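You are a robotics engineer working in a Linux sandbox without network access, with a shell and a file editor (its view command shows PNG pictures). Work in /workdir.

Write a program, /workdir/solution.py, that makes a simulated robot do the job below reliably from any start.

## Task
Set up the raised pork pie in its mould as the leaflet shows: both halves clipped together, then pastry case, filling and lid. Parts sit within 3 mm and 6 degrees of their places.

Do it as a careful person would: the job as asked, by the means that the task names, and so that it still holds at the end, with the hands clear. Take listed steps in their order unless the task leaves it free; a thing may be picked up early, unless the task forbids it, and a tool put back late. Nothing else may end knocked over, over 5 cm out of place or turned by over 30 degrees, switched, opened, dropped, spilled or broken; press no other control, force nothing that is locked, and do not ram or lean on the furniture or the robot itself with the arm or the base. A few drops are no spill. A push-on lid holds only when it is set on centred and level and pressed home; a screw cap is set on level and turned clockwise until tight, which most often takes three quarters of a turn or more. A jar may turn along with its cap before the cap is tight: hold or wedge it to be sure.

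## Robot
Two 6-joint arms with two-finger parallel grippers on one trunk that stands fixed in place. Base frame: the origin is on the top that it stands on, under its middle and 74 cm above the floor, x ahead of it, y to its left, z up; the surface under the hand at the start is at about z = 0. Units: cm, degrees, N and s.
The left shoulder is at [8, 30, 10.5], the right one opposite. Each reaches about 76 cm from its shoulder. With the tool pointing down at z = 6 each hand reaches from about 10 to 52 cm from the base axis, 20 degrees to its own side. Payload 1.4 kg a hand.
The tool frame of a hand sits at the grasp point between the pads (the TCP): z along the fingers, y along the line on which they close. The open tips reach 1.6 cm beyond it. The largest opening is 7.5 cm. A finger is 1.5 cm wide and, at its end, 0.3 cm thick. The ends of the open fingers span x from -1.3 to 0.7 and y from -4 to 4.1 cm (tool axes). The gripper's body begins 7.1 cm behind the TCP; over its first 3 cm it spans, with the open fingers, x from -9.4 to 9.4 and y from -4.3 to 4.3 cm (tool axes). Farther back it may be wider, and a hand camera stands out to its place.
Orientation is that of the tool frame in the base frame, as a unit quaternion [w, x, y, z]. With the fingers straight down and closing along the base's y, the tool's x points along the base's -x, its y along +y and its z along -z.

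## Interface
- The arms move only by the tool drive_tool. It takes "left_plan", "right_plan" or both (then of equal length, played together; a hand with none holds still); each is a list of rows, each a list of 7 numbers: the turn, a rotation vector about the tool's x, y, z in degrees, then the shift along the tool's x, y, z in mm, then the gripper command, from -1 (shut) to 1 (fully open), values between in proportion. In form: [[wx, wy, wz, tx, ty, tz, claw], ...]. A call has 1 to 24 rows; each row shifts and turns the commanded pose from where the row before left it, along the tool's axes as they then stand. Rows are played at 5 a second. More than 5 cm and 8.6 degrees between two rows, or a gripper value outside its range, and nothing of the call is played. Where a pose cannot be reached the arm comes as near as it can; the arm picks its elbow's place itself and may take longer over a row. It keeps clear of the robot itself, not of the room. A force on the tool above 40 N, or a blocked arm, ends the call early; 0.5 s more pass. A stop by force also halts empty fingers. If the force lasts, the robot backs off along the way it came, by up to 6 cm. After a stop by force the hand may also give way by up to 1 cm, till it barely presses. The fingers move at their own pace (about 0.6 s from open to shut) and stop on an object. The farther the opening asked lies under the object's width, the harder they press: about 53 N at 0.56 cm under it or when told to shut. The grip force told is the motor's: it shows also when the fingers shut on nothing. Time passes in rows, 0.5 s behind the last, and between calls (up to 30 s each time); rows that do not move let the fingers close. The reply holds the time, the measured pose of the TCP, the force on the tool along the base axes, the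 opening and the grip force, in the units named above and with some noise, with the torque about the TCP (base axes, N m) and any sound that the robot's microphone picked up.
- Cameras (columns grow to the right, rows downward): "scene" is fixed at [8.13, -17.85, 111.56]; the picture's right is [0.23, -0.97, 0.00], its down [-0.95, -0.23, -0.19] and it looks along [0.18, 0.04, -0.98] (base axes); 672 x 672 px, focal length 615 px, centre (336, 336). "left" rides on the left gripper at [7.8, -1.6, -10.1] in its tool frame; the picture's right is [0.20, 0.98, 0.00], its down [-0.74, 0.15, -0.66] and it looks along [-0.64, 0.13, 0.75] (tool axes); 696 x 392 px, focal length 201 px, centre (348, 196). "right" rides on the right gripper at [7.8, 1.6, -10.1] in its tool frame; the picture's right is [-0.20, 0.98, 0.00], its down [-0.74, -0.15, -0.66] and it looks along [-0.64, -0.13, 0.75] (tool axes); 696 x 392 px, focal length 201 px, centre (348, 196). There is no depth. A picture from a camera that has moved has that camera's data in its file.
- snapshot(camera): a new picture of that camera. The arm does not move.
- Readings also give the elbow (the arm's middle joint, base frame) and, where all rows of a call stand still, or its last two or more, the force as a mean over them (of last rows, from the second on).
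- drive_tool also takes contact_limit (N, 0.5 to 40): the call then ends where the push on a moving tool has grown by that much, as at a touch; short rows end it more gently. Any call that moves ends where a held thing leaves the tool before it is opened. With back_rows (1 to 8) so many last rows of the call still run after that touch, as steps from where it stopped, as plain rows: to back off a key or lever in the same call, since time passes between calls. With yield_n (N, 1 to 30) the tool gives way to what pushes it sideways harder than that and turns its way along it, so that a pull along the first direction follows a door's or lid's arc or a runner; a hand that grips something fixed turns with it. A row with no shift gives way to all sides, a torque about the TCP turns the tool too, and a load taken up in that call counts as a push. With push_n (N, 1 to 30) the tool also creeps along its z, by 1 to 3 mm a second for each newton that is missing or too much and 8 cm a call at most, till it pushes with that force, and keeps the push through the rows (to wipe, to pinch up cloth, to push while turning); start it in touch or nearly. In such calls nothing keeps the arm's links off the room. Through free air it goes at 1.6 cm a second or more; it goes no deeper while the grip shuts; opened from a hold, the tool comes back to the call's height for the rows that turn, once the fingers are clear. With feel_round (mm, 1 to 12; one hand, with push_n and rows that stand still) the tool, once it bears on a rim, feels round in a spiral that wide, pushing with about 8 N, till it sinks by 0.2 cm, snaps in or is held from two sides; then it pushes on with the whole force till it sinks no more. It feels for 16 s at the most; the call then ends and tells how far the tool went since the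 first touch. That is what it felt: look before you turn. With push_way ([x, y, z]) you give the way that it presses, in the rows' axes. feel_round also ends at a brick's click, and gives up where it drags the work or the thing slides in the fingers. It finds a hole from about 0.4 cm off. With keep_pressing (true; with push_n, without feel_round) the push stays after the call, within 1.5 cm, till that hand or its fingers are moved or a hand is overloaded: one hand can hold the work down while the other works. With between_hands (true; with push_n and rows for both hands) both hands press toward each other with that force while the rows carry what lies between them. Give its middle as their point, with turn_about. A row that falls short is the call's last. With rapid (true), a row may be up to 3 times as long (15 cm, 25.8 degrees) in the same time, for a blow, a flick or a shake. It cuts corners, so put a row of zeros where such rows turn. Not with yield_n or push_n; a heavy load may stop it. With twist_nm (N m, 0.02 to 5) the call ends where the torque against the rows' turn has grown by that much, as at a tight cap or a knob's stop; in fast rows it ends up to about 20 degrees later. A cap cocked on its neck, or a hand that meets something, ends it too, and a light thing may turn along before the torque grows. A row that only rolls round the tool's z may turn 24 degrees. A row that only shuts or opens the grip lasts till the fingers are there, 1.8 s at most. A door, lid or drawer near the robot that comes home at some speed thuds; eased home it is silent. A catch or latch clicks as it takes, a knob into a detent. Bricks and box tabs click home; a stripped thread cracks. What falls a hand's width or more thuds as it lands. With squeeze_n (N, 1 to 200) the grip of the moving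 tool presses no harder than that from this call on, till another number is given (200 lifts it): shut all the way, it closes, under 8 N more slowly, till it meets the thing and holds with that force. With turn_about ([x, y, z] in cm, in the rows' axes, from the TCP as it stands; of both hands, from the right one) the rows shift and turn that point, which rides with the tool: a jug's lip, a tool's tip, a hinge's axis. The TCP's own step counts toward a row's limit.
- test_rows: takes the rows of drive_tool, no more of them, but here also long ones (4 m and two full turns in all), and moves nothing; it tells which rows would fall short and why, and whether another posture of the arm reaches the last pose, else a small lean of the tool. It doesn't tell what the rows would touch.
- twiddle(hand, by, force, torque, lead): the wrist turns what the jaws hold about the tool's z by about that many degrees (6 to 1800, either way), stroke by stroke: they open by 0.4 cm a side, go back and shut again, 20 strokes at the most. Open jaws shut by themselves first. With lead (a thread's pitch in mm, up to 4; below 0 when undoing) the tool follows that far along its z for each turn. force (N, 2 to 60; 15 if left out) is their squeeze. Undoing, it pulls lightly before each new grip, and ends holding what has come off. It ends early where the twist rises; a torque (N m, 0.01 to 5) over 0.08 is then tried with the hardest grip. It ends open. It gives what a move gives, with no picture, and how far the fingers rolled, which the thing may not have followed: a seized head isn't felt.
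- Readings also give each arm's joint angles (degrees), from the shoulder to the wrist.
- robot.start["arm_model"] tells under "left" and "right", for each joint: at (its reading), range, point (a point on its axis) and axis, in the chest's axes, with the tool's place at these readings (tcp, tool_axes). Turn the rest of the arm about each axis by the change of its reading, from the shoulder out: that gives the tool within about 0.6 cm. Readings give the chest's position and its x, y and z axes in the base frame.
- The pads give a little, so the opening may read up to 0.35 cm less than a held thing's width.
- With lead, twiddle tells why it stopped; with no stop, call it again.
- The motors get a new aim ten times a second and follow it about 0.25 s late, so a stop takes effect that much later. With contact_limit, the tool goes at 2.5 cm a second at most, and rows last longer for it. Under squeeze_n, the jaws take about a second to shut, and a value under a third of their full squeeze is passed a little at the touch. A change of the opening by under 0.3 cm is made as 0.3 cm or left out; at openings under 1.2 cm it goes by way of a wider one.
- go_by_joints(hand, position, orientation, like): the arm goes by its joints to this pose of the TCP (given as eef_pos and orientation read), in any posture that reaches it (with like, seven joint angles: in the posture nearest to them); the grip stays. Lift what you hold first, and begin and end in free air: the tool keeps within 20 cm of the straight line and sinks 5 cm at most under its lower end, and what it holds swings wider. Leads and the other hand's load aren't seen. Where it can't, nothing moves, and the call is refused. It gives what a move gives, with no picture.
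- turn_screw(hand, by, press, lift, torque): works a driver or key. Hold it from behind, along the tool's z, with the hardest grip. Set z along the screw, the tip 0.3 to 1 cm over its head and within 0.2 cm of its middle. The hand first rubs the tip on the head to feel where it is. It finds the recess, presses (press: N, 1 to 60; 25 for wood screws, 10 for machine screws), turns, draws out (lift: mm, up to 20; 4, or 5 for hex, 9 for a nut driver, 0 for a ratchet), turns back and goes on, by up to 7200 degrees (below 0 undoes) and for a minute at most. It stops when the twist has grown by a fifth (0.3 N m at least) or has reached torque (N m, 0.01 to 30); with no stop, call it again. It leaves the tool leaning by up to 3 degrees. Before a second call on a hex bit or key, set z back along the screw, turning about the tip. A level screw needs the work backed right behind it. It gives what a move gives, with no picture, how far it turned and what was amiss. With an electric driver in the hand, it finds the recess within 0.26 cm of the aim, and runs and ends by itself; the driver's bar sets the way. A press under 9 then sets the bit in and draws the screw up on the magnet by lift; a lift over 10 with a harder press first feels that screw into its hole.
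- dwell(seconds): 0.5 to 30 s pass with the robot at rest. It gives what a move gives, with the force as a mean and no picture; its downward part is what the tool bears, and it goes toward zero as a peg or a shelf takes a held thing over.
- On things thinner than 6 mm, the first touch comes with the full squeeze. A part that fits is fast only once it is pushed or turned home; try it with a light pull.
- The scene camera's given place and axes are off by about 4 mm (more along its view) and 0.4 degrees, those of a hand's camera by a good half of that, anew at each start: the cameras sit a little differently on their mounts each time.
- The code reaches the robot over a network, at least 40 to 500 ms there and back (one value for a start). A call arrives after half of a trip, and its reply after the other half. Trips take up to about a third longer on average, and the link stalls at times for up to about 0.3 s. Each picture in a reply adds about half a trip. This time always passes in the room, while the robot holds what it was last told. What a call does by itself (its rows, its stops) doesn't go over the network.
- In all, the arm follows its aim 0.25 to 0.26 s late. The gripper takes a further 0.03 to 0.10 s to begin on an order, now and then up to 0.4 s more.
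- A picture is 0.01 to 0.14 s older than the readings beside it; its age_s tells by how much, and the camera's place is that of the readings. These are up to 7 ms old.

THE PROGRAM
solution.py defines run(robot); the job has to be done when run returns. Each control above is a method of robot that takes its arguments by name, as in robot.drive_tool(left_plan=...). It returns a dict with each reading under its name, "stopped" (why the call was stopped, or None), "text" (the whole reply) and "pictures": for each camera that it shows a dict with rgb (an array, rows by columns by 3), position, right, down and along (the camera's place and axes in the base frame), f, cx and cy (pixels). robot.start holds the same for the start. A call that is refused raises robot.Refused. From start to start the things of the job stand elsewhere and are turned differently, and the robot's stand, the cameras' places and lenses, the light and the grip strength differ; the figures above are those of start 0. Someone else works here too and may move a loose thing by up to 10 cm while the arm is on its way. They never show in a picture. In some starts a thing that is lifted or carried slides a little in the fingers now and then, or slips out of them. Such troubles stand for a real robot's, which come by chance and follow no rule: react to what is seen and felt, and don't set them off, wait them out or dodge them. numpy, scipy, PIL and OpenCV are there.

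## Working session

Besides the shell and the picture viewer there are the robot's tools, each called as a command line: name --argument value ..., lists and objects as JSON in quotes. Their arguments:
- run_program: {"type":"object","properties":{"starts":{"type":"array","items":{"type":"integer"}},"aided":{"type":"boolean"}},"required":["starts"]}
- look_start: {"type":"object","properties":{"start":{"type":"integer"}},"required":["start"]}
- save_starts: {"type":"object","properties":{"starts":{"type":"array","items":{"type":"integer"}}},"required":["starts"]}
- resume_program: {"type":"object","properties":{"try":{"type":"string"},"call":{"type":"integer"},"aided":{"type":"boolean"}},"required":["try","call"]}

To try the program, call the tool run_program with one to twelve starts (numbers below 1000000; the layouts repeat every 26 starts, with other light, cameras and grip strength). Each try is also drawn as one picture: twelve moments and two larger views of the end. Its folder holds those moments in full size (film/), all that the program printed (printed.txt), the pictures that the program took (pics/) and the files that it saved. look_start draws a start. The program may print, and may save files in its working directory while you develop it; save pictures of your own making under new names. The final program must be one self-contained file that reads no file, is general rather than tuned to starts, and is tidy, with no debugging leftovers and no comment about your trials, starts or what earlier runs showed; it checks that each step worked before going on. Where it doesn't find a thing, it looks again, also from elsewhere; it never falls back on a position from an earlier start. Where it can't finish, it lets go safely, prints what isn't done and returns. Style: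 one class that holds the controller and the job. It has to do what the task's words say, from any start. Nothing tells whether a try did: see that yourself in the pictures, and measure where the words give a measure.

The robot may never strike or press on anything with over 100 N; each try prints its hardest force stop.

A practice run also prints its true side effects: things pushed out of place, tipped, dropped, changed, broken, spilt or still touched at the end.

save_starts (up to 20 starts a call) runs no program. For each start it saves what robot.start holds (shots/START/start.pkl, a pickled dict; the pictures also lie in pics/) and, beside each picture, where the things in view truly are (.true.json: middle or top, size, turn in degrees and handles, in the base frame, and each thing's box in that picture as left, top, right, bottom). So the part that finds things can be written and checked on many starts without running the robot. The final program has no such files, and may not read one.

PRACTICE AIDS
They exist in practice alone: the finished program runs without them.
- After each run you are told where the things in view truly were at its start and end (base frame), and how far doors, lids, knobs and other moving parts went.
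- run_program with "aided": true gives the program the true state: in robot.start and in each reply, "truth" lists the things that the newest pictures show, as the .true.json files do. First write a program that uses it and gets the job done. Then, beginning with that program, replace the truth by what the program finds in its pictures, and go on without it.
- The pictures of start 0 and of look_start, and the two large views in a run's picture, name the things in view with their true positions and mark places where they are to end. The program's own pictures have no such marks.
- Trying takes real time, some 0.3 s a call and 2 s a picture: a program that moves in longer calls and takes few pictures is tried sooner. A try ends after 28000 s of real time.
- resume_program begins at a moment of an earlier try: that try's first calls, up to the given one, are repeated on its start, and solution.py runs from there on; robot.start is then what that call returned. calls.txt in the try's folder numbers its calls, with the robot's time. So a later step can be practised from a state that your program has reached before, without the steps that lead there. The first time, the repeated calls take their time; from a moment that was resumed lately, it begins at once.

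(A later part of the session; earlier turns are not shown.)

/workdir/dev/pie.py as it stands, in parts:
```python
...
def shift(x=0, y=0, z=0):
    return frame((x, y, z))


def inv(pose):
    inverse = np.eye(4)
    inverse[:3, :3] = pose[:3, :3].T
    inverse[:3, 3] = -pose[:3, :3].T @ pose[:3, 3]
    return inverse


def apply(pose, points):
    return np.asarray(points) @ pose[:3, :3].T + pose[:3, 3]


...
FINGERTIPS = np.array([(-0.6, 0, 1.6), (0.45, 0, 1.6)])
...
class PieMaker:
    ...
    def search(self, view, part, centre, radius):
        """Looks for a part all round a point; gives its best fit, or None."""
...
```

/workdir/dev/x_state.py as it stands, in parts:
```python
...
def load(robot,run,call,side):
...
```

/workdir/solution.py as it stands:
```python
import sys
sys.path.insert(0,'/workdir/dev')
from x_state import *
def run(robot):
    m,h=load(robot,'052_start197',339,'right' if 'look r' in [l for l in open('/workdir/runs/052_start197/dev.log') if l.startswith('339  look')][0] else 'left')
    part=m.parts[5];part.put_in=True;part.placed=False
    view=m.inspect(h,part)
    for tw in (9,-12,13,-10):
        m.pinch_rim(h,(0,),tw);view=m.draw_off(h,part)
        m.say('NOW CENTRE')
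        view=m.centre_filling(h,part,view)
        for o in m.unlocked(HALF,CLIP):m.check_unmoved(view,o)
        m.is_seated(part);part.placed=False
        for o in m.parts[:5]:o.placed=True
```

resume_program --try "052_start197" --call 339 --aided true

```text
start 197: the program ran to its end; ended at 1231 s after 181 calls; force stops 0; side effects: none; picture: runs/060_start197/film.png
truly, at the start (base frame, cm): mould half middle [25.0, 0.8, 4.1], turned -83.0 degrees; mould half middle [40.9, 19.7, 4.1], turned 89.0 degrees; mould clip middle [24.5, 16.0, 4.3], turned -90.0 degrees; mould clip middle [24.5, -10.0, 4.3], turned -90.0 degrees; pastry case middle [44.0, -13.2, 4.3], turned -66.0 degrees; pork filling middle [43.6, -26.6, 3.1], turned 50.0 degrees; pastry lid middle [33.5, -17.0, 3.7], turned -90.0 degrees; mould base middle [34.0, 3.0, 1.9], turned -90.0 degrees; red prep board middle [34.0, 3.0, 1.8], turned -90.0 degrees; pork pie leaflet middle [65.7, 8.9, 13.3], turned -88.0 degrees
truly, at the end (base frame, cm): mould half middle [35.8, 3.1, 4.4], turned -86.0 degrees; mould half middle [32.3, 2.8, 4.4], turned 94.0 degrees; mould clip middle [33.6, 9.2, 4.6], turned 94.0 degrees; mould clip middle [34.5, -3.5, 4.6], turned -86.0 degrees; pastry case middle [34.2, 2.9, 5.0], turned 90.0 degrees; pork filling middle [34.2, 2.9, 4.8], turned 90.0 degrees; pastry lid middle [33.5, -17.0, 3.7], turned -90.0 degrees; mould base middle [34.0, 3.0, 1.9], turned -90.0 degrees; red prep board middle [34.0, 3.0, 1.8], turned -90.0 degrees; pork pie leaflet middle [65.7, 8.9, 13.3], turned -88.0 degrees
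```

```bash
cd /workdir; grep "PINCH\|NOW\|SEATED\|DOUBT\|fingers 0\|BUG" runs/060_start197/dev.log | sed -E 's/ 1\.30\|[^ ]+ [^ ]+/ /; s/ 0\.7[0-9]\|[^ ]+ [^ ]+/ /; s/ 0\.[01] (-?[0-9]+)\/0\)/ \1)/g' | cut -c1-230
```

```text
  1  PINCH [0] tw 9 [-0.15 -0.07  -174.5] [-0.16 -0.04  1.0] TRUE hal(0 0.05 0) hal(0 -0.05 1) cli(-0.05 -0.1 0) cli(0.15 0 0) cas(-0.1 -0.1 1) fil(-0.1 -0.1 5)
 16  fingers 0 -> 5.85 2.8 N
 20  NOW CENTRE
 20  DOUBT moved clip s0.66 [6.14 0.55 0.30|0.0 0.0 4.9]
 20  SEATED filling True s0.59 0.16 0.7 [-0.15 -0.06  -179.3] TRUE hal(0 0.15 3) hal(0.2 0.05 4) cli(0.05 -0.3 4) cli(0.25 0.5 4) cas(-0.1 0 2) fil(-0.1 0 1)
 20  PINCH [0] tw -12 [-0.15 -0.06  -179.3] [-0.17 -0.05  1.9] TRUE hal(0 0.15 3) hal(0.2 0.05 4) cli(0.05 -0.3 4) cli(0.25 0.5 4) cas(-0.1 0 2) fil(-0.1 0 1)
 32  fingers 0 -> 5.52 6.2 N
 37  NOW CENTRE
 37  PINCH [-7.] tw 7 [-0.12 0.05  172.5] [-0.14 0.07  -7.1] TRUE hal(-0.2 0.25 2) hal(0.2 0.05 2) cli(-0.05 -0.1 2) cli(0.25 0.4 2) cas(-0.1 0.1 -8) fil(-0.1 0.1 -8)
 53  fingers 0 -> 5.52 3.3 N
 57  PINCH [-33.  33.] tw 0 [-0.16 -0.20  -178.0] [-0.20 -0.19  3.3] TRUE hal(-0.1 -0.05 2) hal(0.1 -0.15 2) cli(-0.05 -0.3 2) cli(0.25 0.2 2) cas(-0.1 -0.2 3) fil(-0.1 -0.2 3)
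 66  fingers 0 -> 6.36 3.9 N
 69  SEATED filling True s0.48 0.04 1.4 [0.02 -0.04  -178.6] TRUE hal(-0.1 -0.05 2) hal(0.1 -0.15 2) cli(-0.05 -0.3 2) cli(0.25 0.2 2) cas(0 0 2) fil(0 0 1)
 69  PINCH [0] tw 13 [0.02 -0.04  -178.6] [0.01 -0.04  2.5] TRUE hal(-0.1 -0.05 2) hal(0.1 -0.15 2) cli(-0.05 -0.3 2) cli(0.25 0.2 2) cas(0 0 2) fil(0 0 1)
 83  fingers 0 -> 5.49 6.4 N
 88  NOW CENTRE
 88  PINCH [11.] tw -11 [-0.08 0.00  -170.4] [-0.13 0.02  11.4] TRUE hal(0 0.05 2) hal(0 -0.15 2) cli(-0.05 -0.3 2) cli(0.25 0.2 2) cas(-0.1 0 11) fil(-0.1 0 11)
100  fingers 0 -> 5.52 3.1 N
105  PINCH [ 33. -33.] tw 0 [-0.31 0.04  -179.3] [-0.35 0.04  1.7] TRUE hal(-0.1 0.05 2) hal(0 -0.05 2) cli(-0.05 -0.2 2) cli(0.25 0.2 2) cas(-0.2 0.1 1) fil(-0.2 0.1 1)
119  fingers 0 -> 6.3 3.1 N
122  SEATED filling True s0.63 0.18 1.5 [-0.18 -0.03  -178.5] TRUE hal(-0.1 0.05 2) hal(0 -0.05 2) cli(-0.05 -0.2 2) cli(0.25 0.2 2) cas(-0.1 0 1) fil(-0.1 0 3)
122  PINCH [0] tw -10 [-0.18 -0.03  -178.5] [-0.18 -0.05  1.0] TRUE hal(-0.1 0.05 2) hal(0 -0.05 2) cli(-0.05 -0.2 2) cli(0.25 0.2 2) cas(-0.1 0 1) fil(-0.1 0 3)
134  fingers 0 -> 5.52 4.8 N
139  NOW CENTRE
139  PINCH [ 23. -23.] tw 0 [-0.10 0.33  179.8] [-0.14 0.33  -0.8] TRUE hal(-0.2 0.35 0.1 0/2) hal(0 0.25 0.2 0/3) cli(-0.15 0.2 0.0 0/2) cli(0.25 0.2 0.0 0/2) cas(-0.1 0.3 -2) fil(-0.1 0.3 -2)
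152  fingers 0 -> 6.06 3.8 N
155  PINCH [5.] tw -6 [0.22 0.12  -173.4] [0.20 0.10  5.0] TRUE hal(-0.1 0.15 4) hal(0.2 -0.05 4) cli(-0.05 -0.4 4) cli(0.35 0.5 4) cas(0.2 0.1 5) fil(0.2 0.1 6)
177  fingers 0 -> 5.52 3.7 N
181  DOUBT moved clip s0.71 [-6.19 -0.46 0.30|0.0 -0.0 179.4]
181  SEATED filling True s0.49 0.15 0.7 [0.04 0.14  179.3] TRUE hal(-0.1 0.15 4) hal(0.2 -0.05 4) cli(-0.05 -0.4 4) cli(0.35 0.5 4) cas(0.1 0.2 0) fil(0.1 0.2 0)
```

```bash
cd /workdir/dev; cat > t_pinch.py <<'EOF'
"""t_pinch.py RUN.. : finger heights and outcomes of the rim pinches"""
import sys,pickle,glob,re
from dbg import *
for run in sys.argv[1:]:
    d=glob.glob(f'/workdir/runs/{run}*')[0];st,calls=pickle.load(open(d+'/calls.pkl','rb'));states=pickle.load(open(d+'/states.pkl','rb'))
    L=open(d+'/dev.log').read().splitlines();cur=None
    def tr(l):
        g=re.findall(r'(\w+)\((\S+) (\S+) (\S+) (-?\d+)/(\d+)\)',l.split('TRUE')[1]);f=lambda n:np.array([[float(v) for v in x[1:]] for x in g if x[0]==n]).mean(0)
        return np.array([f('hal')[3],f('cas')[3],f('fil')[3]])
    for l in L:
        if cur and re.search('PINCH|SEATED filling',l):
            print(run,cur['turn'],cur.get('txt'),'d(ring,case,fil)',tr(l)-cur['t']);cur=None
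        if 'PINCH' in l:cur=dict(turn='%4.0f tw %3s'%(float(re.search(r'\[ *(-?[\d.]+)',l).group(1)),(re.search(r'tw (\S+)',l) or [0,0])[1]),t=tr(l))
        elif cur and 'fingers 0 ->' in l and 'txt' not in cur:
            c=int(l.split()[0]);s=[q for q in states if q['call']<c][-1];B=[p[1] for p in s['parts'] if p[0]=='base'][0];side=s['side']
            r1=calls[c-1][2];r0=[x[2] for x in calls[:c-1] if x[0]=='drive_tool'][-1]
            T=inv(B)@s['tool'];tips=[apply(T@shift(y=y),FINGERTIPS)[:,2].min() for y in (-3.3,3.3)]
            cur['txt']='c%3d w %.2f tips %.2f %.2f xy %5.2f %5.2f lean %3.0f moved %s'%(c,r1[side+'_gripper_width'],*tips,*apply(T,FINGERTIPS).mean(0)[:2],math.degrees(math.asin(T[2,0])),np.round(np.array(r1[side+'_eef_pos'])-r0[side+'_eef_pos'],2))
EOF
export OMP_NUM_THREADS=1; python3 t_pinch.py 053_ 055_ 059_ 060_ 048_start154 048_start149 048_start152 048_start151 048_start153 052_start197 052_start205 052_start183 056_start212 056_start228 056_start233 057_start211 2>&1 | sed 's/d(ring,case,fil)//; s/_start//' | cut -c1-130; grep -n "^FINGERTIPS" ../src/*.py
```

```text
053_   33 tw   0 c310 w 6.04 tips 5.65 5.68 xy -0.13 -0.01 lean -20 moved [0.13 0.05 0.1 ]  [0.5 2.  8. ]
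053_   33 tw   0 c327 w 6.03 tips 5.73 5.75 xy -0.10  0.02 lean -20 moved [0.05 0.01 0.  ]  [0. 1. 1.]
053_   33 tw   0 c342 w 5.79 tips 5.83 5.83 xy -0.18 -0.04 lean -20 moved [ 0.01 -0.01  0.02]  [1. 6. 3.]
Traceback (most recent call last):
  File "/workdir/dev/t_pinch.py", line 5, in <module>
    d=glob.glob(f'/workdir/runs/{run}*')[0];st,calls=pickle.load(open(d+'/calls.pkl','rb'));states=pickle.load(open(d+'/states.pkl
                                                                 ~~~~^^^^^^^^^^^^^^^^^^^^^
FileNotFoundError: [Errno 2] No such file or directory: '/workdir/runs/055197/calls.pkl'
../src/b_shapes.py:173:FINGERTIPS = np.array([(-0.6, 0, 1.6), (0.45, 0, 1.6)])
```

```bash
cd /workdir; ls; cp candidate_058.py solution.py; wc -l src/*.py dev/pie.py candidate_058.py; diff candidate_058.py dev/pie.py
```

```text
build.sh
candidate_058.py
dev
fallback_043.py
pics
runs
shots
solution.py
src
start0
stub.py
tools
   223 src/a_geometry.py
   354 src/b_shapes.py
   298 src/c_vision.py
   546 src/d_see.py
   287 src/e_move.py
   238 src/f_plan.py
   465 src/g_job.py
  2411 dev/pie.py
  2405 candidate_058.py
  7227 total
2171c2171
<         A pinch also turns both of them its way, so it is set against a turn that they have.
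---
>         A pinch that is askew may turn them both. They are then pinched squarely and turned back.
2173c2173,2175
<         for limit in (0.19, 0.21, 0.21, 0.23):
---
>         for limit in (0.19, 0.21, 0.23, 0.25, 0.27, 0.3):
>             if not self.is_near_place(part, (0.7, 20)):
>                 break
2178,2180c2180,2186
<             yaw = max(((heading(pose) + 90) % 180 - 90 for pose in poses), key=abs)
<             centred = math.hypot(x, y) < limit
<             if centred and abs(yaw) < 4.5 or not self.is_near_place(part, (0.7, 20)):
---
>             yaws = [(heading(pose) + 90) % 180 - 90 for pose in poses]
>             if np.abs(yaws).max() > 4 and abs(np.mean(yaws)) > 1.5:
>                 self.pinch_rim(hand, yaws[-1:], twist=-np.mean(yaws))
>             elif math.hypot(x, y) > limit:
>                 turn = np.clip((90 - math.degrees(math.atan2(x, y))) % 180 - 90, -33, 33)
>                 self.pinch_rim(hand, (turn, -turn))
>             else:
2182,2186d2187
<             turn = (90 - math.degrees(math.atan2(x, y))) % 180 - 90
<             if centred or turn * yaw > 0 and abs(yaw) > 3:
<                 turn = np.clip(-4 * yaw, -25, 25)
<             turn = np.clip(turn, -33, 33)
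<             self.pinch_rim(hand, (turn, -turn if abs(yaw) < 2 else turn / 2))
2190c2191
<     def pinch_rim(self, hand, turns):
---
>     def pinch_rim(self, hand, turns, twist=0):
2193c2194,2195
<         This centres the case between them, and its soft wall centres the filling.
---
>         This centres the case between them, and its soft wall centres the filling. Before the
>         fingers open, the wrist turns both by the twist.
2209a2212,2215
>             if twist and not on_the_halves:
>                 turned = turned_about(hand.pose, self.base.pose[:3, 3], twist * UP)
>                 self.nudge(hand, self.best_turn(hand, turned, (0.1, 0.5), [WRIST]), away=None,
>                            free=False, run_up=0)
```

```bash
cd /workdir; cat build.sh; cat dev/t_pinch.py
```

```text
#!/bin/sh
cd /workdir/src && cat [a-z]_*.py > ../dev/pie.py
"""t_pinch.py RUN.. : finger heights and outcomes of the rim pinches"""
import sys,pickle,glob,re
from dbg import *
for run in sys.argv[1:]:
    d=glob.glob(f'/workdir/runs/{run}*')[0];st,calls=pickle.load(open(d+'/calls.pkl','rb'));states=pickle.load(open(d+'/states.pkl','rb'))
    L=open(d+'/dev.log').read().splitlines();cur=None
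    def tr(l):
        g=re.findall(r'(\w+)\((\S+) (\S+) (\S+) (-?\d+)/(\d+)\)',l.split('TRUE')[1]);f=lambda n:np.array([[float(v) for v in x[1:]] for x in g if x[0]==n]).mean(0)
        return np.array([f('hal')[3],f('cas')[3],f('fil')[3]])
    for l in L:
        if cur and re.search('PINCH|SEATED filling',l):
            print(run,cur['turn'],cur.get('txt'),'d(ring,case,fil)',tr(l)-cur['t']);cur=None
        if 'PINCH' in l:cur=dict(turn='%4.0f tw %3s'%(float(re.search(r'\[ *(-?[\d.]+)',l).group(1)),(re.search(r'tw (\S+)',l) or [0,0])[1]),t=tr(l))
        elif cur and 'fingers 0 ->' in l and 'txt' not in cur:
            c=int(l.split()[0]);s=[q for q in states if q['call']<c][-1];B=[p[1] for p in s['parts'] if p[0]=='base'][0];side=s['side']
            r1=calls[c-1][2];r0=[x[2] for x in calls[:c-1] if x[0]=='drive_tool'][-1]
            T=inv(B)@s['tool'];tips=[apply(T@shift(y=y),FINGERTIPS)[:,2].min() for y in (-3.3,3.3)]
            cur['txt']='c%3d w %.2f tips %.2f %.2f xy %5.2f %5.2f lean %3.0f moved %s'%(c,r1[side+'_gripper_width'],*tips,*apply(T,FINGERTIPS).mean(0)[:2],math.degrees(math.asin(T[2,0])),np.round(np.array(r1[side+'_eef_pos'])-r0[side+'_eef_pos'],2))
```

```bash
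cd /workdir; sed -n 1,465p src/g_job.py
```

```text
    # ------------------------------------------------------------ handling

    def approach(self, part):
        """Brings a hand over a part, and gives the take; or finds the part in place after all."""
        take = self.choose_take(part)
        for looks in range(4):
            (hand, hover), before = self.lookout(part, take), part.pose
            self.park(self.other(hand))
            hand.opening = WIDEST
            self.travel(hand, hover)
            self.inspect(hand, part)
            if self.is_seated(part):
                return None
            if looks < 2 or np.dot(apart(before, part.pose), (1, 0.1)) > 1:
                take = self.choose_take(part)
            if not take and self.is_down(part):
                part.placed = True
                return None
            if not take:
                self.give_up_on(part, 'cannot be reached', before)
            gap, angle = apart(hover, self.lookout(part, take)[1])
            if take.hand is hand and gap < 3.5 and angle < 35:
                hand.opening = take.grip.opening
                self.tried_grips.append(take.grip)
                return take
        raise Setback(f'the {part.kind.name} keeps moving')

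    def pick(self, part, take):
        """Takes a part and lifts it."""
        hand = take.hand
        for height in (3, 0):
            self.move_to(hand, self.backed_off(part.pose @ take.on_part, height), pace=1.2)
            before = part.pose
            self.look(hand, self.on_its_own(part))
            if part.support < SURE or apart(before, part.pose)[0] > 1:
                raise Setback(f'the {part.kind.name} is not where it was')
        self.settle(hand, part.pose @ take.on_part, (0.2, 0.2))
        self.look(hand, self.on_its_own(part))
        if apart(hand.pose, part.pose @ take.on_part)[0] > 0.9:
            raise Setback('the hand cannot be lined up')
        self.close_on(hand, part, take.grip)
        self.move_to(hand, self.backed_off(hand.pose, 3), pace=0.8)
        self.look(hand)

    def close_on(self, hand, part, grip):
        """Shuts the fingers, which centre the part between them, and checks their width."""
        sort = part.kind
        off = inv(hand.pose) @ part.pose @ grip.pose
        self.set_fingers(hand, 0, rows=8, squeeze_n=sort.squeeze)
        if not 0.68 * grip.width < hand.width < grip.width + 0.45:
            raise Setback(f'the fingers missed the {sort.name}')
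        hand.part, hand.grip, hand.mesh, hand.support = part, grip, sort.mesh, 0
        hand.sunk = hand.bumped = part.put_in = False
        hand.hold = hand.grasp = (frame(off[:3, 3] * (1, 0, 1), rotvec(off) * (0, 1, 0))
                                  @ inv(grip.pose))

    def let_go(self, hand, extra=1.2):
        """Opens the fingers a little round the part; higher up, if a rim is in their way."""
        self.leave_hand(hand)
        opening = min(max(hand.width, hand.grip.width) + extra, WIDEST)
        self.set_fingers(hand, opening, rows=3)
        for _ in range(3):
            if hand.width < opening - 0.35:
                self.set_fingers(hand, hand.width - 0.4, rows=3)
                self.dip(hand, -0.6)
                self.set_fingers(hand, opening, rows=3)

    def line_up(self, hand, goal, tolerance, away=UP):
        """Steers the tool to the pose that `goal` gives, looking after each move.

        If the joints will not come to rest just there, it settles for less and less.
        """
        for leniency in (1, 1, 1, 1, 1, 1.5, 2, 2.5, 3, 4):
            if norm(self.misses(hand, hand.pose, goal(), tolerance)).max() < leniency:
                return
            if norm(self.misses(hand, hand.pose, goal(), (0.5, 0.5))).max() > 1:
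                self.glide(hand, goal(), pace=0.8)
            else:
                self.settle(hand, goal(), tolerance, away)
            self.watch_mould(hand)
        raise Setback('the hand cannot be lined up')

    def height_over(self, hand, goal):
        """How far the held part's foot is above where it would be with the tool at the goal."""
        return (self.key_points(hand, hand.pose) - self.key_points(hand, goal))[:4, 2].mean()

    def put_aside(self, hand):
        """Stands the held part on the board, to be taken in another way, or else puts it back."""
        part = hand.part
        release = self.good_stopover(part, hand, hand.grip, hand.hold)
        if release is None:
            release = part.pose
        self.travel(hand, within_reach(hand.arm, shift(z=2.5) @ release @ inv(hand.hold)))
        self.look(hand)
        self.move_to(hand, shift(z=0.7) @ release @ inv(hand.hold), pace=0.6)
        self.look(hand)
        points = apply(hand.pose @ hand.hold, part.kind.points)
        by_its_ends = abs(hand.pose[2, 1]) > 0.6
        gap = 0.15 if by_its_ends else 0.3 if part.kind is FILLING else -0.05
        self.dip(hand, (points[:, 2] - self.ground(points)).min() - gap)
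        if by_its_ends:
            self.let_go(hand, 0.7)
            self.move_to(hand, self.drawn_back(hand.pose), pace=0.4)
        else:
            self.let_go(hand)
        landing = levelled(part.pose, 0) if tilt(part.pose) < 45 else part.pose
        part.pose = self.at_rest(part.kind, landing)
        self.glide(hand, within_reach(hand.arm, shift(z=3.5) @ hand.pose), pace=1)

    def slide_in(self, hand, tool):
        """Feels for the plate beside a half's place, then swings the half in by the wrist."""
        outward = (tool() @ hand.hold)[:3, 1]
        for gap in (0.8, 1.4):
            self.line_up(hand, lambda: self.short_of(hand, tool(z=0.6), -gap * outward, WRIST),
                         (0.25, 0.15), outward + UP)
            floor = self.feel_down(hand, tool(), (0.25, 0.45))
            self.dip(hand, -0.2)
            if floor < 0.3:  # any higher, it has met the boss
                break
            self.watch_mould(hand)
        for press in (0.05, 0.15, 0.25):
            goal = tool(y=-press - 0.1 * len(self.placed(HALF)), z=floor + 0.2)
            self.nudge(hand, self.best_turn(hand, goal, (0.1, 0.5), [WRIST]), outward, free=False)
            self.watch_mould(hand)
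            on_seat = inv(tool() @ hand.hold) @ hand.pose @ hand.hold
            flanges = apply(on_seat, [(6, 0, 0), (-6, 0, 0)])
            if flanges[:, 1].max() < 0.13 and abs(flanges[:, 0].mean()) < 0.2:
                break
        self.dip(hand, max(0.15, self.height_over(hand, tool(z=floor)) + 0.1), run_up=0)

    def lower_in(self, hand, tool):
        """Finds the mouth of the held part's place with a short dip, then takes it down."""
        sort = hand.part.kind
        out, probe = 0.25 * (sort is CLIP), sort.mouth - 0.6
        for x, y in ((0, 0), (0, 0), (0, 0.1), (0, -0.1), (0.12, 0), (-0.12, 0)):
            self.line_up(hand, lambda: self.short_of(hand, tool(out + x, y, sort.mouth), -0.6 * UP,
                                                     SHOULDER), (sort.leeway, 0.2))
            self.feel_down(hand, tool(z=probe), (0, 0.3))
            hand.bumped = True
            self.watch_mould(hand)
            if self.height_over(hand, tool(z=probe)) < 0.3:
                break
            self.dip(hand, -0.7)
            self.watch_mould(hand)
        else:
            raise Setback(f'the {sort.name} does not go in')
        hand.sunk, drop = True, self.drop_of(hand)
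        for height in np.linspace(probe, drop, 1 + max(1, round((probe - drop) / 1.8)))[1:]:
            self.glide(hand, tool(out, 0, height), pace=0.4, free=False)
            self.watch_mould(hand)
            if self.height_over(hand, tool(z=height)) > 0.5:
                raise Setback(f'the {sort.name} sticks on its way down')

    @staticmethod
    def drop_of(hand):
        """How high over its place the held part is trimmed: the fingers stay out of any rim."""
        sort = hand.part.kind
        if sort not in (CASE, FILLING):
            return sort.drop
        return sort.mouth + 0.4 - apply(inv(hand.hold), FINGERTIPS)[:, 2].min()

    def held_place(self, hand, x=0.0, z=0.0):
        """The tool's pose with the held part so far from the leaflet's place for it."""
        place = self.place_near(hand.part.kind, hand.pose @ hand.hold)
        return place @ shift(x, 0, z) @ inv(hand.hold)

    def trim(self, hand):
        """Steers a part that is all but down by the wrist alone, which shoves nothing far.

        A clip is pushed a little too far inward, so that the flanges stop it.
        """
        for _ in range(5):
            goal = self.held_place(hand, -0.08 * (hand.part.kind is CLIP), self.drop_of(hand))
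            if self.height_over(hand, goal) < -0.2:
                self.dip(hand, self.height_over(hand, goal))
            elif norm(self.misses(hand, hand.pose, goal, (0.11, 9))).max() > 1:
                turn = self.best_turn(hand, goal, (0.1, 1), [WRIST])
                self.nudge(hand, turn, away=None, free=False, run_up=0)
            else:
                return
            self.watch_mould(hand)

    def seat(self, hand, planned):
        """Carries the held part to its place."""
        part, sort = hand.part, hand.part.kind

        def tool(x=0.0, y=0.0, z=0.0):
            seat = min(self.seats(part), key=lambda seat: apart(seat, planned)[1])
            return seat @ shift(x, y, z) @ inv(hand.hold)

        def above():
            pose = tool(y=1.1, z=6.4) if sort is HALF else tool(z=sort.mouth + 1.5)
            return within_reach(hand.arm, pose)

        self.travel(hand, above())
        self.watch_mould(hand, anew=True)
        if self.base.support < SURE:
            self.survey()
            self.travel(hand, above())
            self.watch_mould(hand, anew=True)
        self.line_up(hand, above, (0.4, 0.5) if sort is HALF else (1, 1))
        if sort is HALF:
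            self.slide_in(hand, tool)
        else:
            self.lower_in(hand, tool)

    def true_up(self, part, take):
        """Shuts the fingers just where a part belongs, which pushes it there from close by."""
        hand = take.hand

        def goal():
            return self.place_near(part.kind, part.pose) @ take.on_part

        for height in (3, 0):
            self.move_to(hand, self.backed_off(goal(), height), pace=1)
            self.watch_mould(hand)
        self.line_up(hand, goal, (0.1, 0.25))
        self.close_on(hand, part, take.grip)
        hand.sunk = True
        self.watch_mould(hand)

    def centre_filling(self, hand, part, view):
        """Pinches the case along the way that it or the filling is off; gives the last picture.

        A pinch that is askew may turn them both. They are then pinched squarely and turned back.
        """
        for limit in (0.19, 0.21, 0.23, 0.25, 0.27, 0.3):
            if not self.is_near_place(part, (0.7, 20)):
                break
            for case in self.placed(CASE):
                self.measure_again(view, case)
            poses = [inv(self.base.pose) @ one.pose for one in [part, *self.placed(CASE)]]
            x, y = max((pose[:2, 3] for pose in poses), key=norm)
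            yaws = [(heading(pose) + 90) % 180 - 90 for pose in poses]
            if np.abs(yaws).max() > 4 and abs(np.mean(yaws)) > 1.5:
                self.pinch_rim(hand, yaws[-1:], twist=-np.mean(yaws))
            elif math.hypot(x, y) > limit:
                turn = np.clip((90 - math.degrees(math.atan2(x, y))) % 180 - 90, -33, 33)
                self.pinch_rim(hand, (turn, -turn))
            else:
                break
            view = self.draw_off(hand, part)
        return view

    def pinch_rim(self, hand, turns, twist=0):
        """Shuts the fingers on the case's rim, askew by the first of the turns that is in reach.

        This centres the case between them, and its soft wall centres the filling. Before the
        fingers open, the wrist turns both by the twist.
        """
        def goal(turn, height=1.9):
            place = self.place_near(FILLING, hand.pose @ inv(hand.grip.pose))
            return place @ frame(height * UP, turn * UP) @ hand.grip.pose

        obstacles = self.obstacles(hand, self.placed(CASE))
        turn = next((turn for turn in turns if slack(hand.arm, goal(turn)) > 4
                     and self.has_room(hand, goal(turn), WIDEST, obstacles, 0.1)), 0)
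        self.set_fingers(hand, WIDEST, rows=3)
        for height, tolerance in ((3.2, (0.18, 0.5)), (1.9, (0.13, 0.13))):
            self.glide(hand, goal(turn, height), pace=0.8)
            self.watch_mould(hand)
            self.line_up(hand, lambda: goal(turn, height), tolerance)
        for _ in range(2):
            self.set_fingers(hand, 0, rows=8, squeeze_n=4)
            on_the_halves = hand.width > 6.3 + abs(turn) / 50
            if twist and not on_the_halves:
                turned = turned_about(hand.pose, self.base.pose[:3, 3], twist * UP)
                self.nudge(hand, self.best_turn(hand, turned, (0.1, 0.5), [WRIST]), away=None,
                           free=False, run_up=0)
            self.set_fingers(hand, WIDEST, rows=3)
            if not on_the_halves:
                return
            self.dip(hand, -0.25)

    def draw_off(self, hand, part):
        """Lifts the empty hand off a part, and looks at it."""
        self.move_to(hand, self.backed_off(hand.pose, 4), pace=1)
        return self.inspect(hand, part)

    def leave_in_place(self, hand):
        """Lets go of a part that is in its place, and checks it and the parts before it."""
        part, sort = hand.part, hand.part.kind
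        if sort is not HALF:
            self.trim(hand)
        if sort in (CLIP, LID):
            self.dip(hand, max(0.1, self.height_over(hand, self.held_place(hand)) + 0.05), run_up=0)
        self.let_go(hand)
        if sort is LID:  # its soft chimney may have sat nearer to one finger; both now centre it
            for opening in (hand.grip.width + 0.05, hand.opening):
                self.set_fingers(hand, opening, rows=5)
        part.pose, part.put_in = levelled(part.pose, self.place_near(sort, part.pose)[2, 3]), True
        view = self.draw_off(hand, part)
        if sort is FILLING:
            view = self.centre_filling(hand, part, view)
        for other in self.unlocked(HALF, CLIP):
            self.check_unmoved(view, other)
        if not self.is_seated(part):
            print('The {} is {:.1f} cm and {:.0f} degrees off its place.'.format(
                sort.name, *self.misfit(part)))
            part.doubts += 1

    def measure_again(self, view, part):
        """Updates the pose of a placed part, if enough of it shows; gives whether it did."""
        self.focus(view, [part])
        found = self.seated_fit(view, part)
        if found.support > 0.35 and found.shown > 0.3:
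            part.pose = found.pose
        return part.pose is found.pose

    def check_unmoved(self, view, part):
        """Has a placed part looked at again if it seems to have been pushed away."""
        limits = (0.35 + 0.1 * part.doubts, 6)
        if self.measure_again(view, part) and not self.is_near_place(part, limits):
            part.placed, part.doubts = False, part.doubts + 1

    def is_seated(self, part):
        """Counts a part as placed if it is near enough; each correction makes it more lenient."""
        leniency = 1 + 0.25 * max(0, part.doubts - 1)
        if self.is_near_place(part, leniency * np.array(part.kind.tolerance)):
            part.placed, self.tried_grips = True, []
        return part.placed

    # ------------------------------------------------------------ the steps

    def get_bearings(self):
        """Finds the board roughly, to move the arms clear of it, and then again in full view."""
        view = self.scene_view(anew=True)
        for hand in self.hands:
            self.choose_berth(hand, view)
            self.park(hand)
        self.scene_view(anew=True)

    def survey(self):
        for hand in self.hands:
            self.park(hand)
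        self.take_stock(self.scene_view())

    def hunches(self, part):
        """Where to look first for a part that is missing after it left the hand."""
        if part.left_at is None:
            return []
        poses = self.seats(part) if part.put_in or part.kind in FOODS else []
        fallen = self.at_rest(part.kind, levelled(part.left_at, 0))
        poses.insert(len(poses) if self.is_over_base(fallen, 6) else 0, fallen)
        return [pose for pose in poses if not self.is_mirage(part.kind, pose)]

    def hunt(self, part):
        """Looks for a missing part with the arms elsewhere: from above, and from the hands.

        A hand is rolled a quarter turn, so that its wide picture takes in the arm's own foot.
        """
        for hand, bearing in itertools.product(self.hands, (50, 0, -50)):
            self.park(self.other(hand))
            self.travel(hand, self.beside_foot(hand, bearing) @ spin(z=90))
            self.take_stock(self.scene_view())
            if part.pose is None:
                found = self.search(self.look(hand), part, hand.pose[:3, 3], 25)
                part.pose = found.pose if found and found.rating >= 0.4 else None
            if part.pose is not None:
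                return
        self.mirages.clear()
        if part is not self.base and part.put_in:
            print(f'The {part.kind.name} was let go in its place, and shows nowhere else.')
            part.pose, part.placed, part.doubts = self.seats(part)[0], True, 2
        raise Setback(f'the {part.kind.name} is not in sight')

    def to_do(self):
        return [part for part in self.parts if not part.placed]

    def next_part(self):
        """The first part that is not in place, or its twin while that one gives trouble."""
        twins = [part for part in self.to_do() if part.kind is self.to_do()[0].kind]
        return min(twins, key=lambda part: part.tries // 4)

    def empty_hands(self):
        for hand in self.hands:
            if hand.part:
                self.put_aside(hand)

    def step(self):
        """Takes the next part to its place, or to where it can be taken there from."""
        self.empty_hands()
        self.survey()
        if not self.to_do():
            return
        part = self.next_part()
        if self.base.pose is None:
            self.hunt(self.base)
        if part.pose is None:
            part.pose = next(iter(self.hunches(part)), None)
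        if part.pose is None:
            self.hunt(part)
        take = self.approach(part)
        if take and take.truing:
            self.true_up(part, take)
            self.leave_in_place(take.hand)
        elif take:
            self.pick(part, take)
            if take.seat is not None:
                self.fit_in(take)

    def fit_in(self, take):
        """Seats the held part. A mishap may shift halves that are not yet held by both clips."""
        try:
            self.seat(take.hand, take.seat)
        except Setback:
            if self.is_over_base(take.hand.pose, 10):
                for half in self.unlocked(HALF):
                    half.placed = False
            raise
        self.leave_in_place(take.hand)

    def back_off(self):
        """Lifts the hands clear after a setback."""
        for hand in self.hands:
            if not hand.part and hand.opening == 0:
                self.set_fingers(hand, hand.width + 1.2)
            if hand.pose[2, 3] < 14:
                way = UP if abs(hand.pose[2, 1]) > 0.6 else self.way_out(hand.pose)
                self.move_to(hand, frame((6 if hand.part else 4) * way) @ hand.pose, pace=0.8)
            hand.sunk = False

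    def set_down(self):
        """Lowers what is still held straight down, as far as there is room, and lets it go."""
        for hand in self.hands:
            if hand.part:
                obstacles, goal = self.obstacles(hand), hand.pose
                while min(self.load_clearance(hand.mesh, goal @ hand.hold, obstacles),
                          self.clearance(hand, goal, hand.width + 1.2, obstacles)) > 0.4:
                    goal = shift(z=-0.2) @ goal
                self.move_to(hand, goal, pace=0.8)
                self.let_go(hand)
        self.back_off()

    def attempt(self, action):
        """Does something; after a setback or any other error, backs off and gives False."""
        try:
            action()
            return True
        except Exception as setback:
            print(f'Setback: {setback}.')
            if action != self.back_off:
                self.attempt(self.back_off)
            return False

    def insist(self, action):
        return any(self.attempt(action) for _ in range(3))

    def run(self):
        self.insist(self.get_bearings)
        while self.board is not None and self.to_do() and self.next_part().tries < 20:
            self.next_part().tries += 1
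            self.attempt(self.step)
            if not self.to_do():
                self.insist(self.survey)
        if self.board is not None and self.to_do():
            if not self.insist(self.empty_hands):
                self.insist(self.set_down)
            self.insist(self.survey)
        left = ', '.join(part.kind.name for part in self.to_do())
        print(f'Not in place: {left}.' if left else 'The pie is set up.')


def run(robot):
    PieMaker(robot).run()
```

```bash
cd /workdir/dev; export OMP_NUM_THREADS=1; python3 t_pinch.py 053 048_start154 048_start149 048_start152 048_start151 048_start153 052_start197 052_start205 052_start183 056_start212 056_start228 056_start233 057_start211 2>&1 | cut -c1-200
```

```text
053   33 tw   0 c310 w 6.04 tips 5.65 5.68 xy -0.13 -0.01 lean -20 moved [0.13 0.05 0.1 ] d(ring,case,fil) [0.5 2.  8. ]
053   33 tw   0 c327 w 6.03 tips 5.73 5.75 xy -0.10  0.02 lean -20 moved [0.05 0.01 0.  ] d(ring,case,fil) [0. 1. 1.]
053   33 tw   0 c342 w 5.79 tips 5.83 5.83 xy -0.18 -0.04 lean -20 moved [ 0.01 -0.01  0.02] d(ring,case,fil) [1. 6. 3.]
048_start154   -7 tw   0 c282 w 6.63 tips 5.73 5.70 xy  0.11 -0.01 lean -20 moved [-0.02  0.02 -0.05] d(ring,case,fil) [-4. -1.  1.]
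048_start154  -11 tw   0 c296 w 6.70 tips 5.73 5.74 xy  0.18  0.05 lean -20 moved [-0.04  0.05 -0.03] d(ring,case,fil) [ 0.  0. -1.]
048_start154  -11 tw   0 c308 w 6.66 tips 5.71 5.70 xy  0.18 -0.07 lean -20 moved [0.05 0.02 0.04] d(ring,case,fil) [-2.  0.  0.]
048_start149   33 tw   0 c379 w 6.40 tips 5.84 5.82 xy -0.04 -0.02 lean -19 moved [0.03 0.04 0.01] d(ring,case,fil) [0. 0. 2.]
048_start149   33 tw   0 c392 w 6.30 tips 5.74 5.74 xy -0.09 -0.15 lean -20 moved [0.09 0.08 0.06] d(ring,case,fil) [0. 0. 1.]
048_start152  -33 tw   0 c402 w 6.12 tips 5.76 5.74 xy -0.19  0.14 lean -20 moved [-0.09  0.01 -0.01] d(ring,case,fil) [ 0.  0. -2.]
048_start152  -33 tw   0 c413 w 6.11 tips 5.77 5.76 xy -0.08 -0.01 lean -20 moved [ 0.01 -0.02  0.  ] d(ring,case,fil) [0. 0. 0.]
048_start151    5 tw   0 c423 w 5.47 tips 5.85 5.84 xy -0.40 -0.00 lean -30 moved [-0.04  0.01 -0.01] d(ring,case,fil) [0. 0. 0.]
048_start153   12 tw   0 c354 w 5.42 tips 5.77 5.77 xy  0.06 -0.07 lean -20 moved [-0.09 -0.03  0.  ] d(ring,case,fil) [0. 0. 3.]
052_start197   33 tw   0 c318 w 6.18 tips 5.82 5.79 xy -0.08 -0.06 lean -20 moved [0.02 0.04 0.01] d(ring,case,fil) [0. 0. 3.]
052_start197   33 tw   0 c336 w 6.15 tips 5.76 5.68 xy -0.15 -0.01 lean -20 moved [-0.04 -0.08 -0.03] d(ring,case,fil) [0. 0. 0.]
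052_start205  -33 tw   0 c337 w 6.12 tips 5.70 5.69 xy  0.08 -0.05 lean -20 moved [ 0.   -0.09 -0.01] d(ring,case,fil) [-1.  0. -4.]
052_start183  -33 tw   0 c267 w 6.39 tips 5.76 5.78 xy -0.12  0.09 lean -20 moved [-0.08 -0.01 -0.04] d(ring,case,fil) [ 0.  0. -3.]
056_start212   -5 tw   0 c303 w 5.49 tips 5.75 5.76 xy  0.11 -0.08 lean -20 moved [ 0.    0.05 -0.01] d(ring,case,fil) [ 0.  1. -1.]
056_start228   11 tw   0 c237 w 5.42 tips 5.80 5.79 xy  0.17  0.12 lean -10 moved [-0.05 -0.06  0.  ] d(ring,case,fil) [0. 1. 1.]
056_start233  -33 tw   0 c268 w 5.87 tips 5.71 5.72 xy -0.20 -0.01 lean -10 moved [-0.15  0.19  0.03] d(ring,case,fil) [-1.  1.  0.]
057_start211  -33 tw   0 c358 w 6.16 tips 5.77 5.76 xy  0.12 -0.11 lean -10 moved [-0.08  0.07  0.  ] d(ring,case,fil) [ 0.  0. -2.]
```

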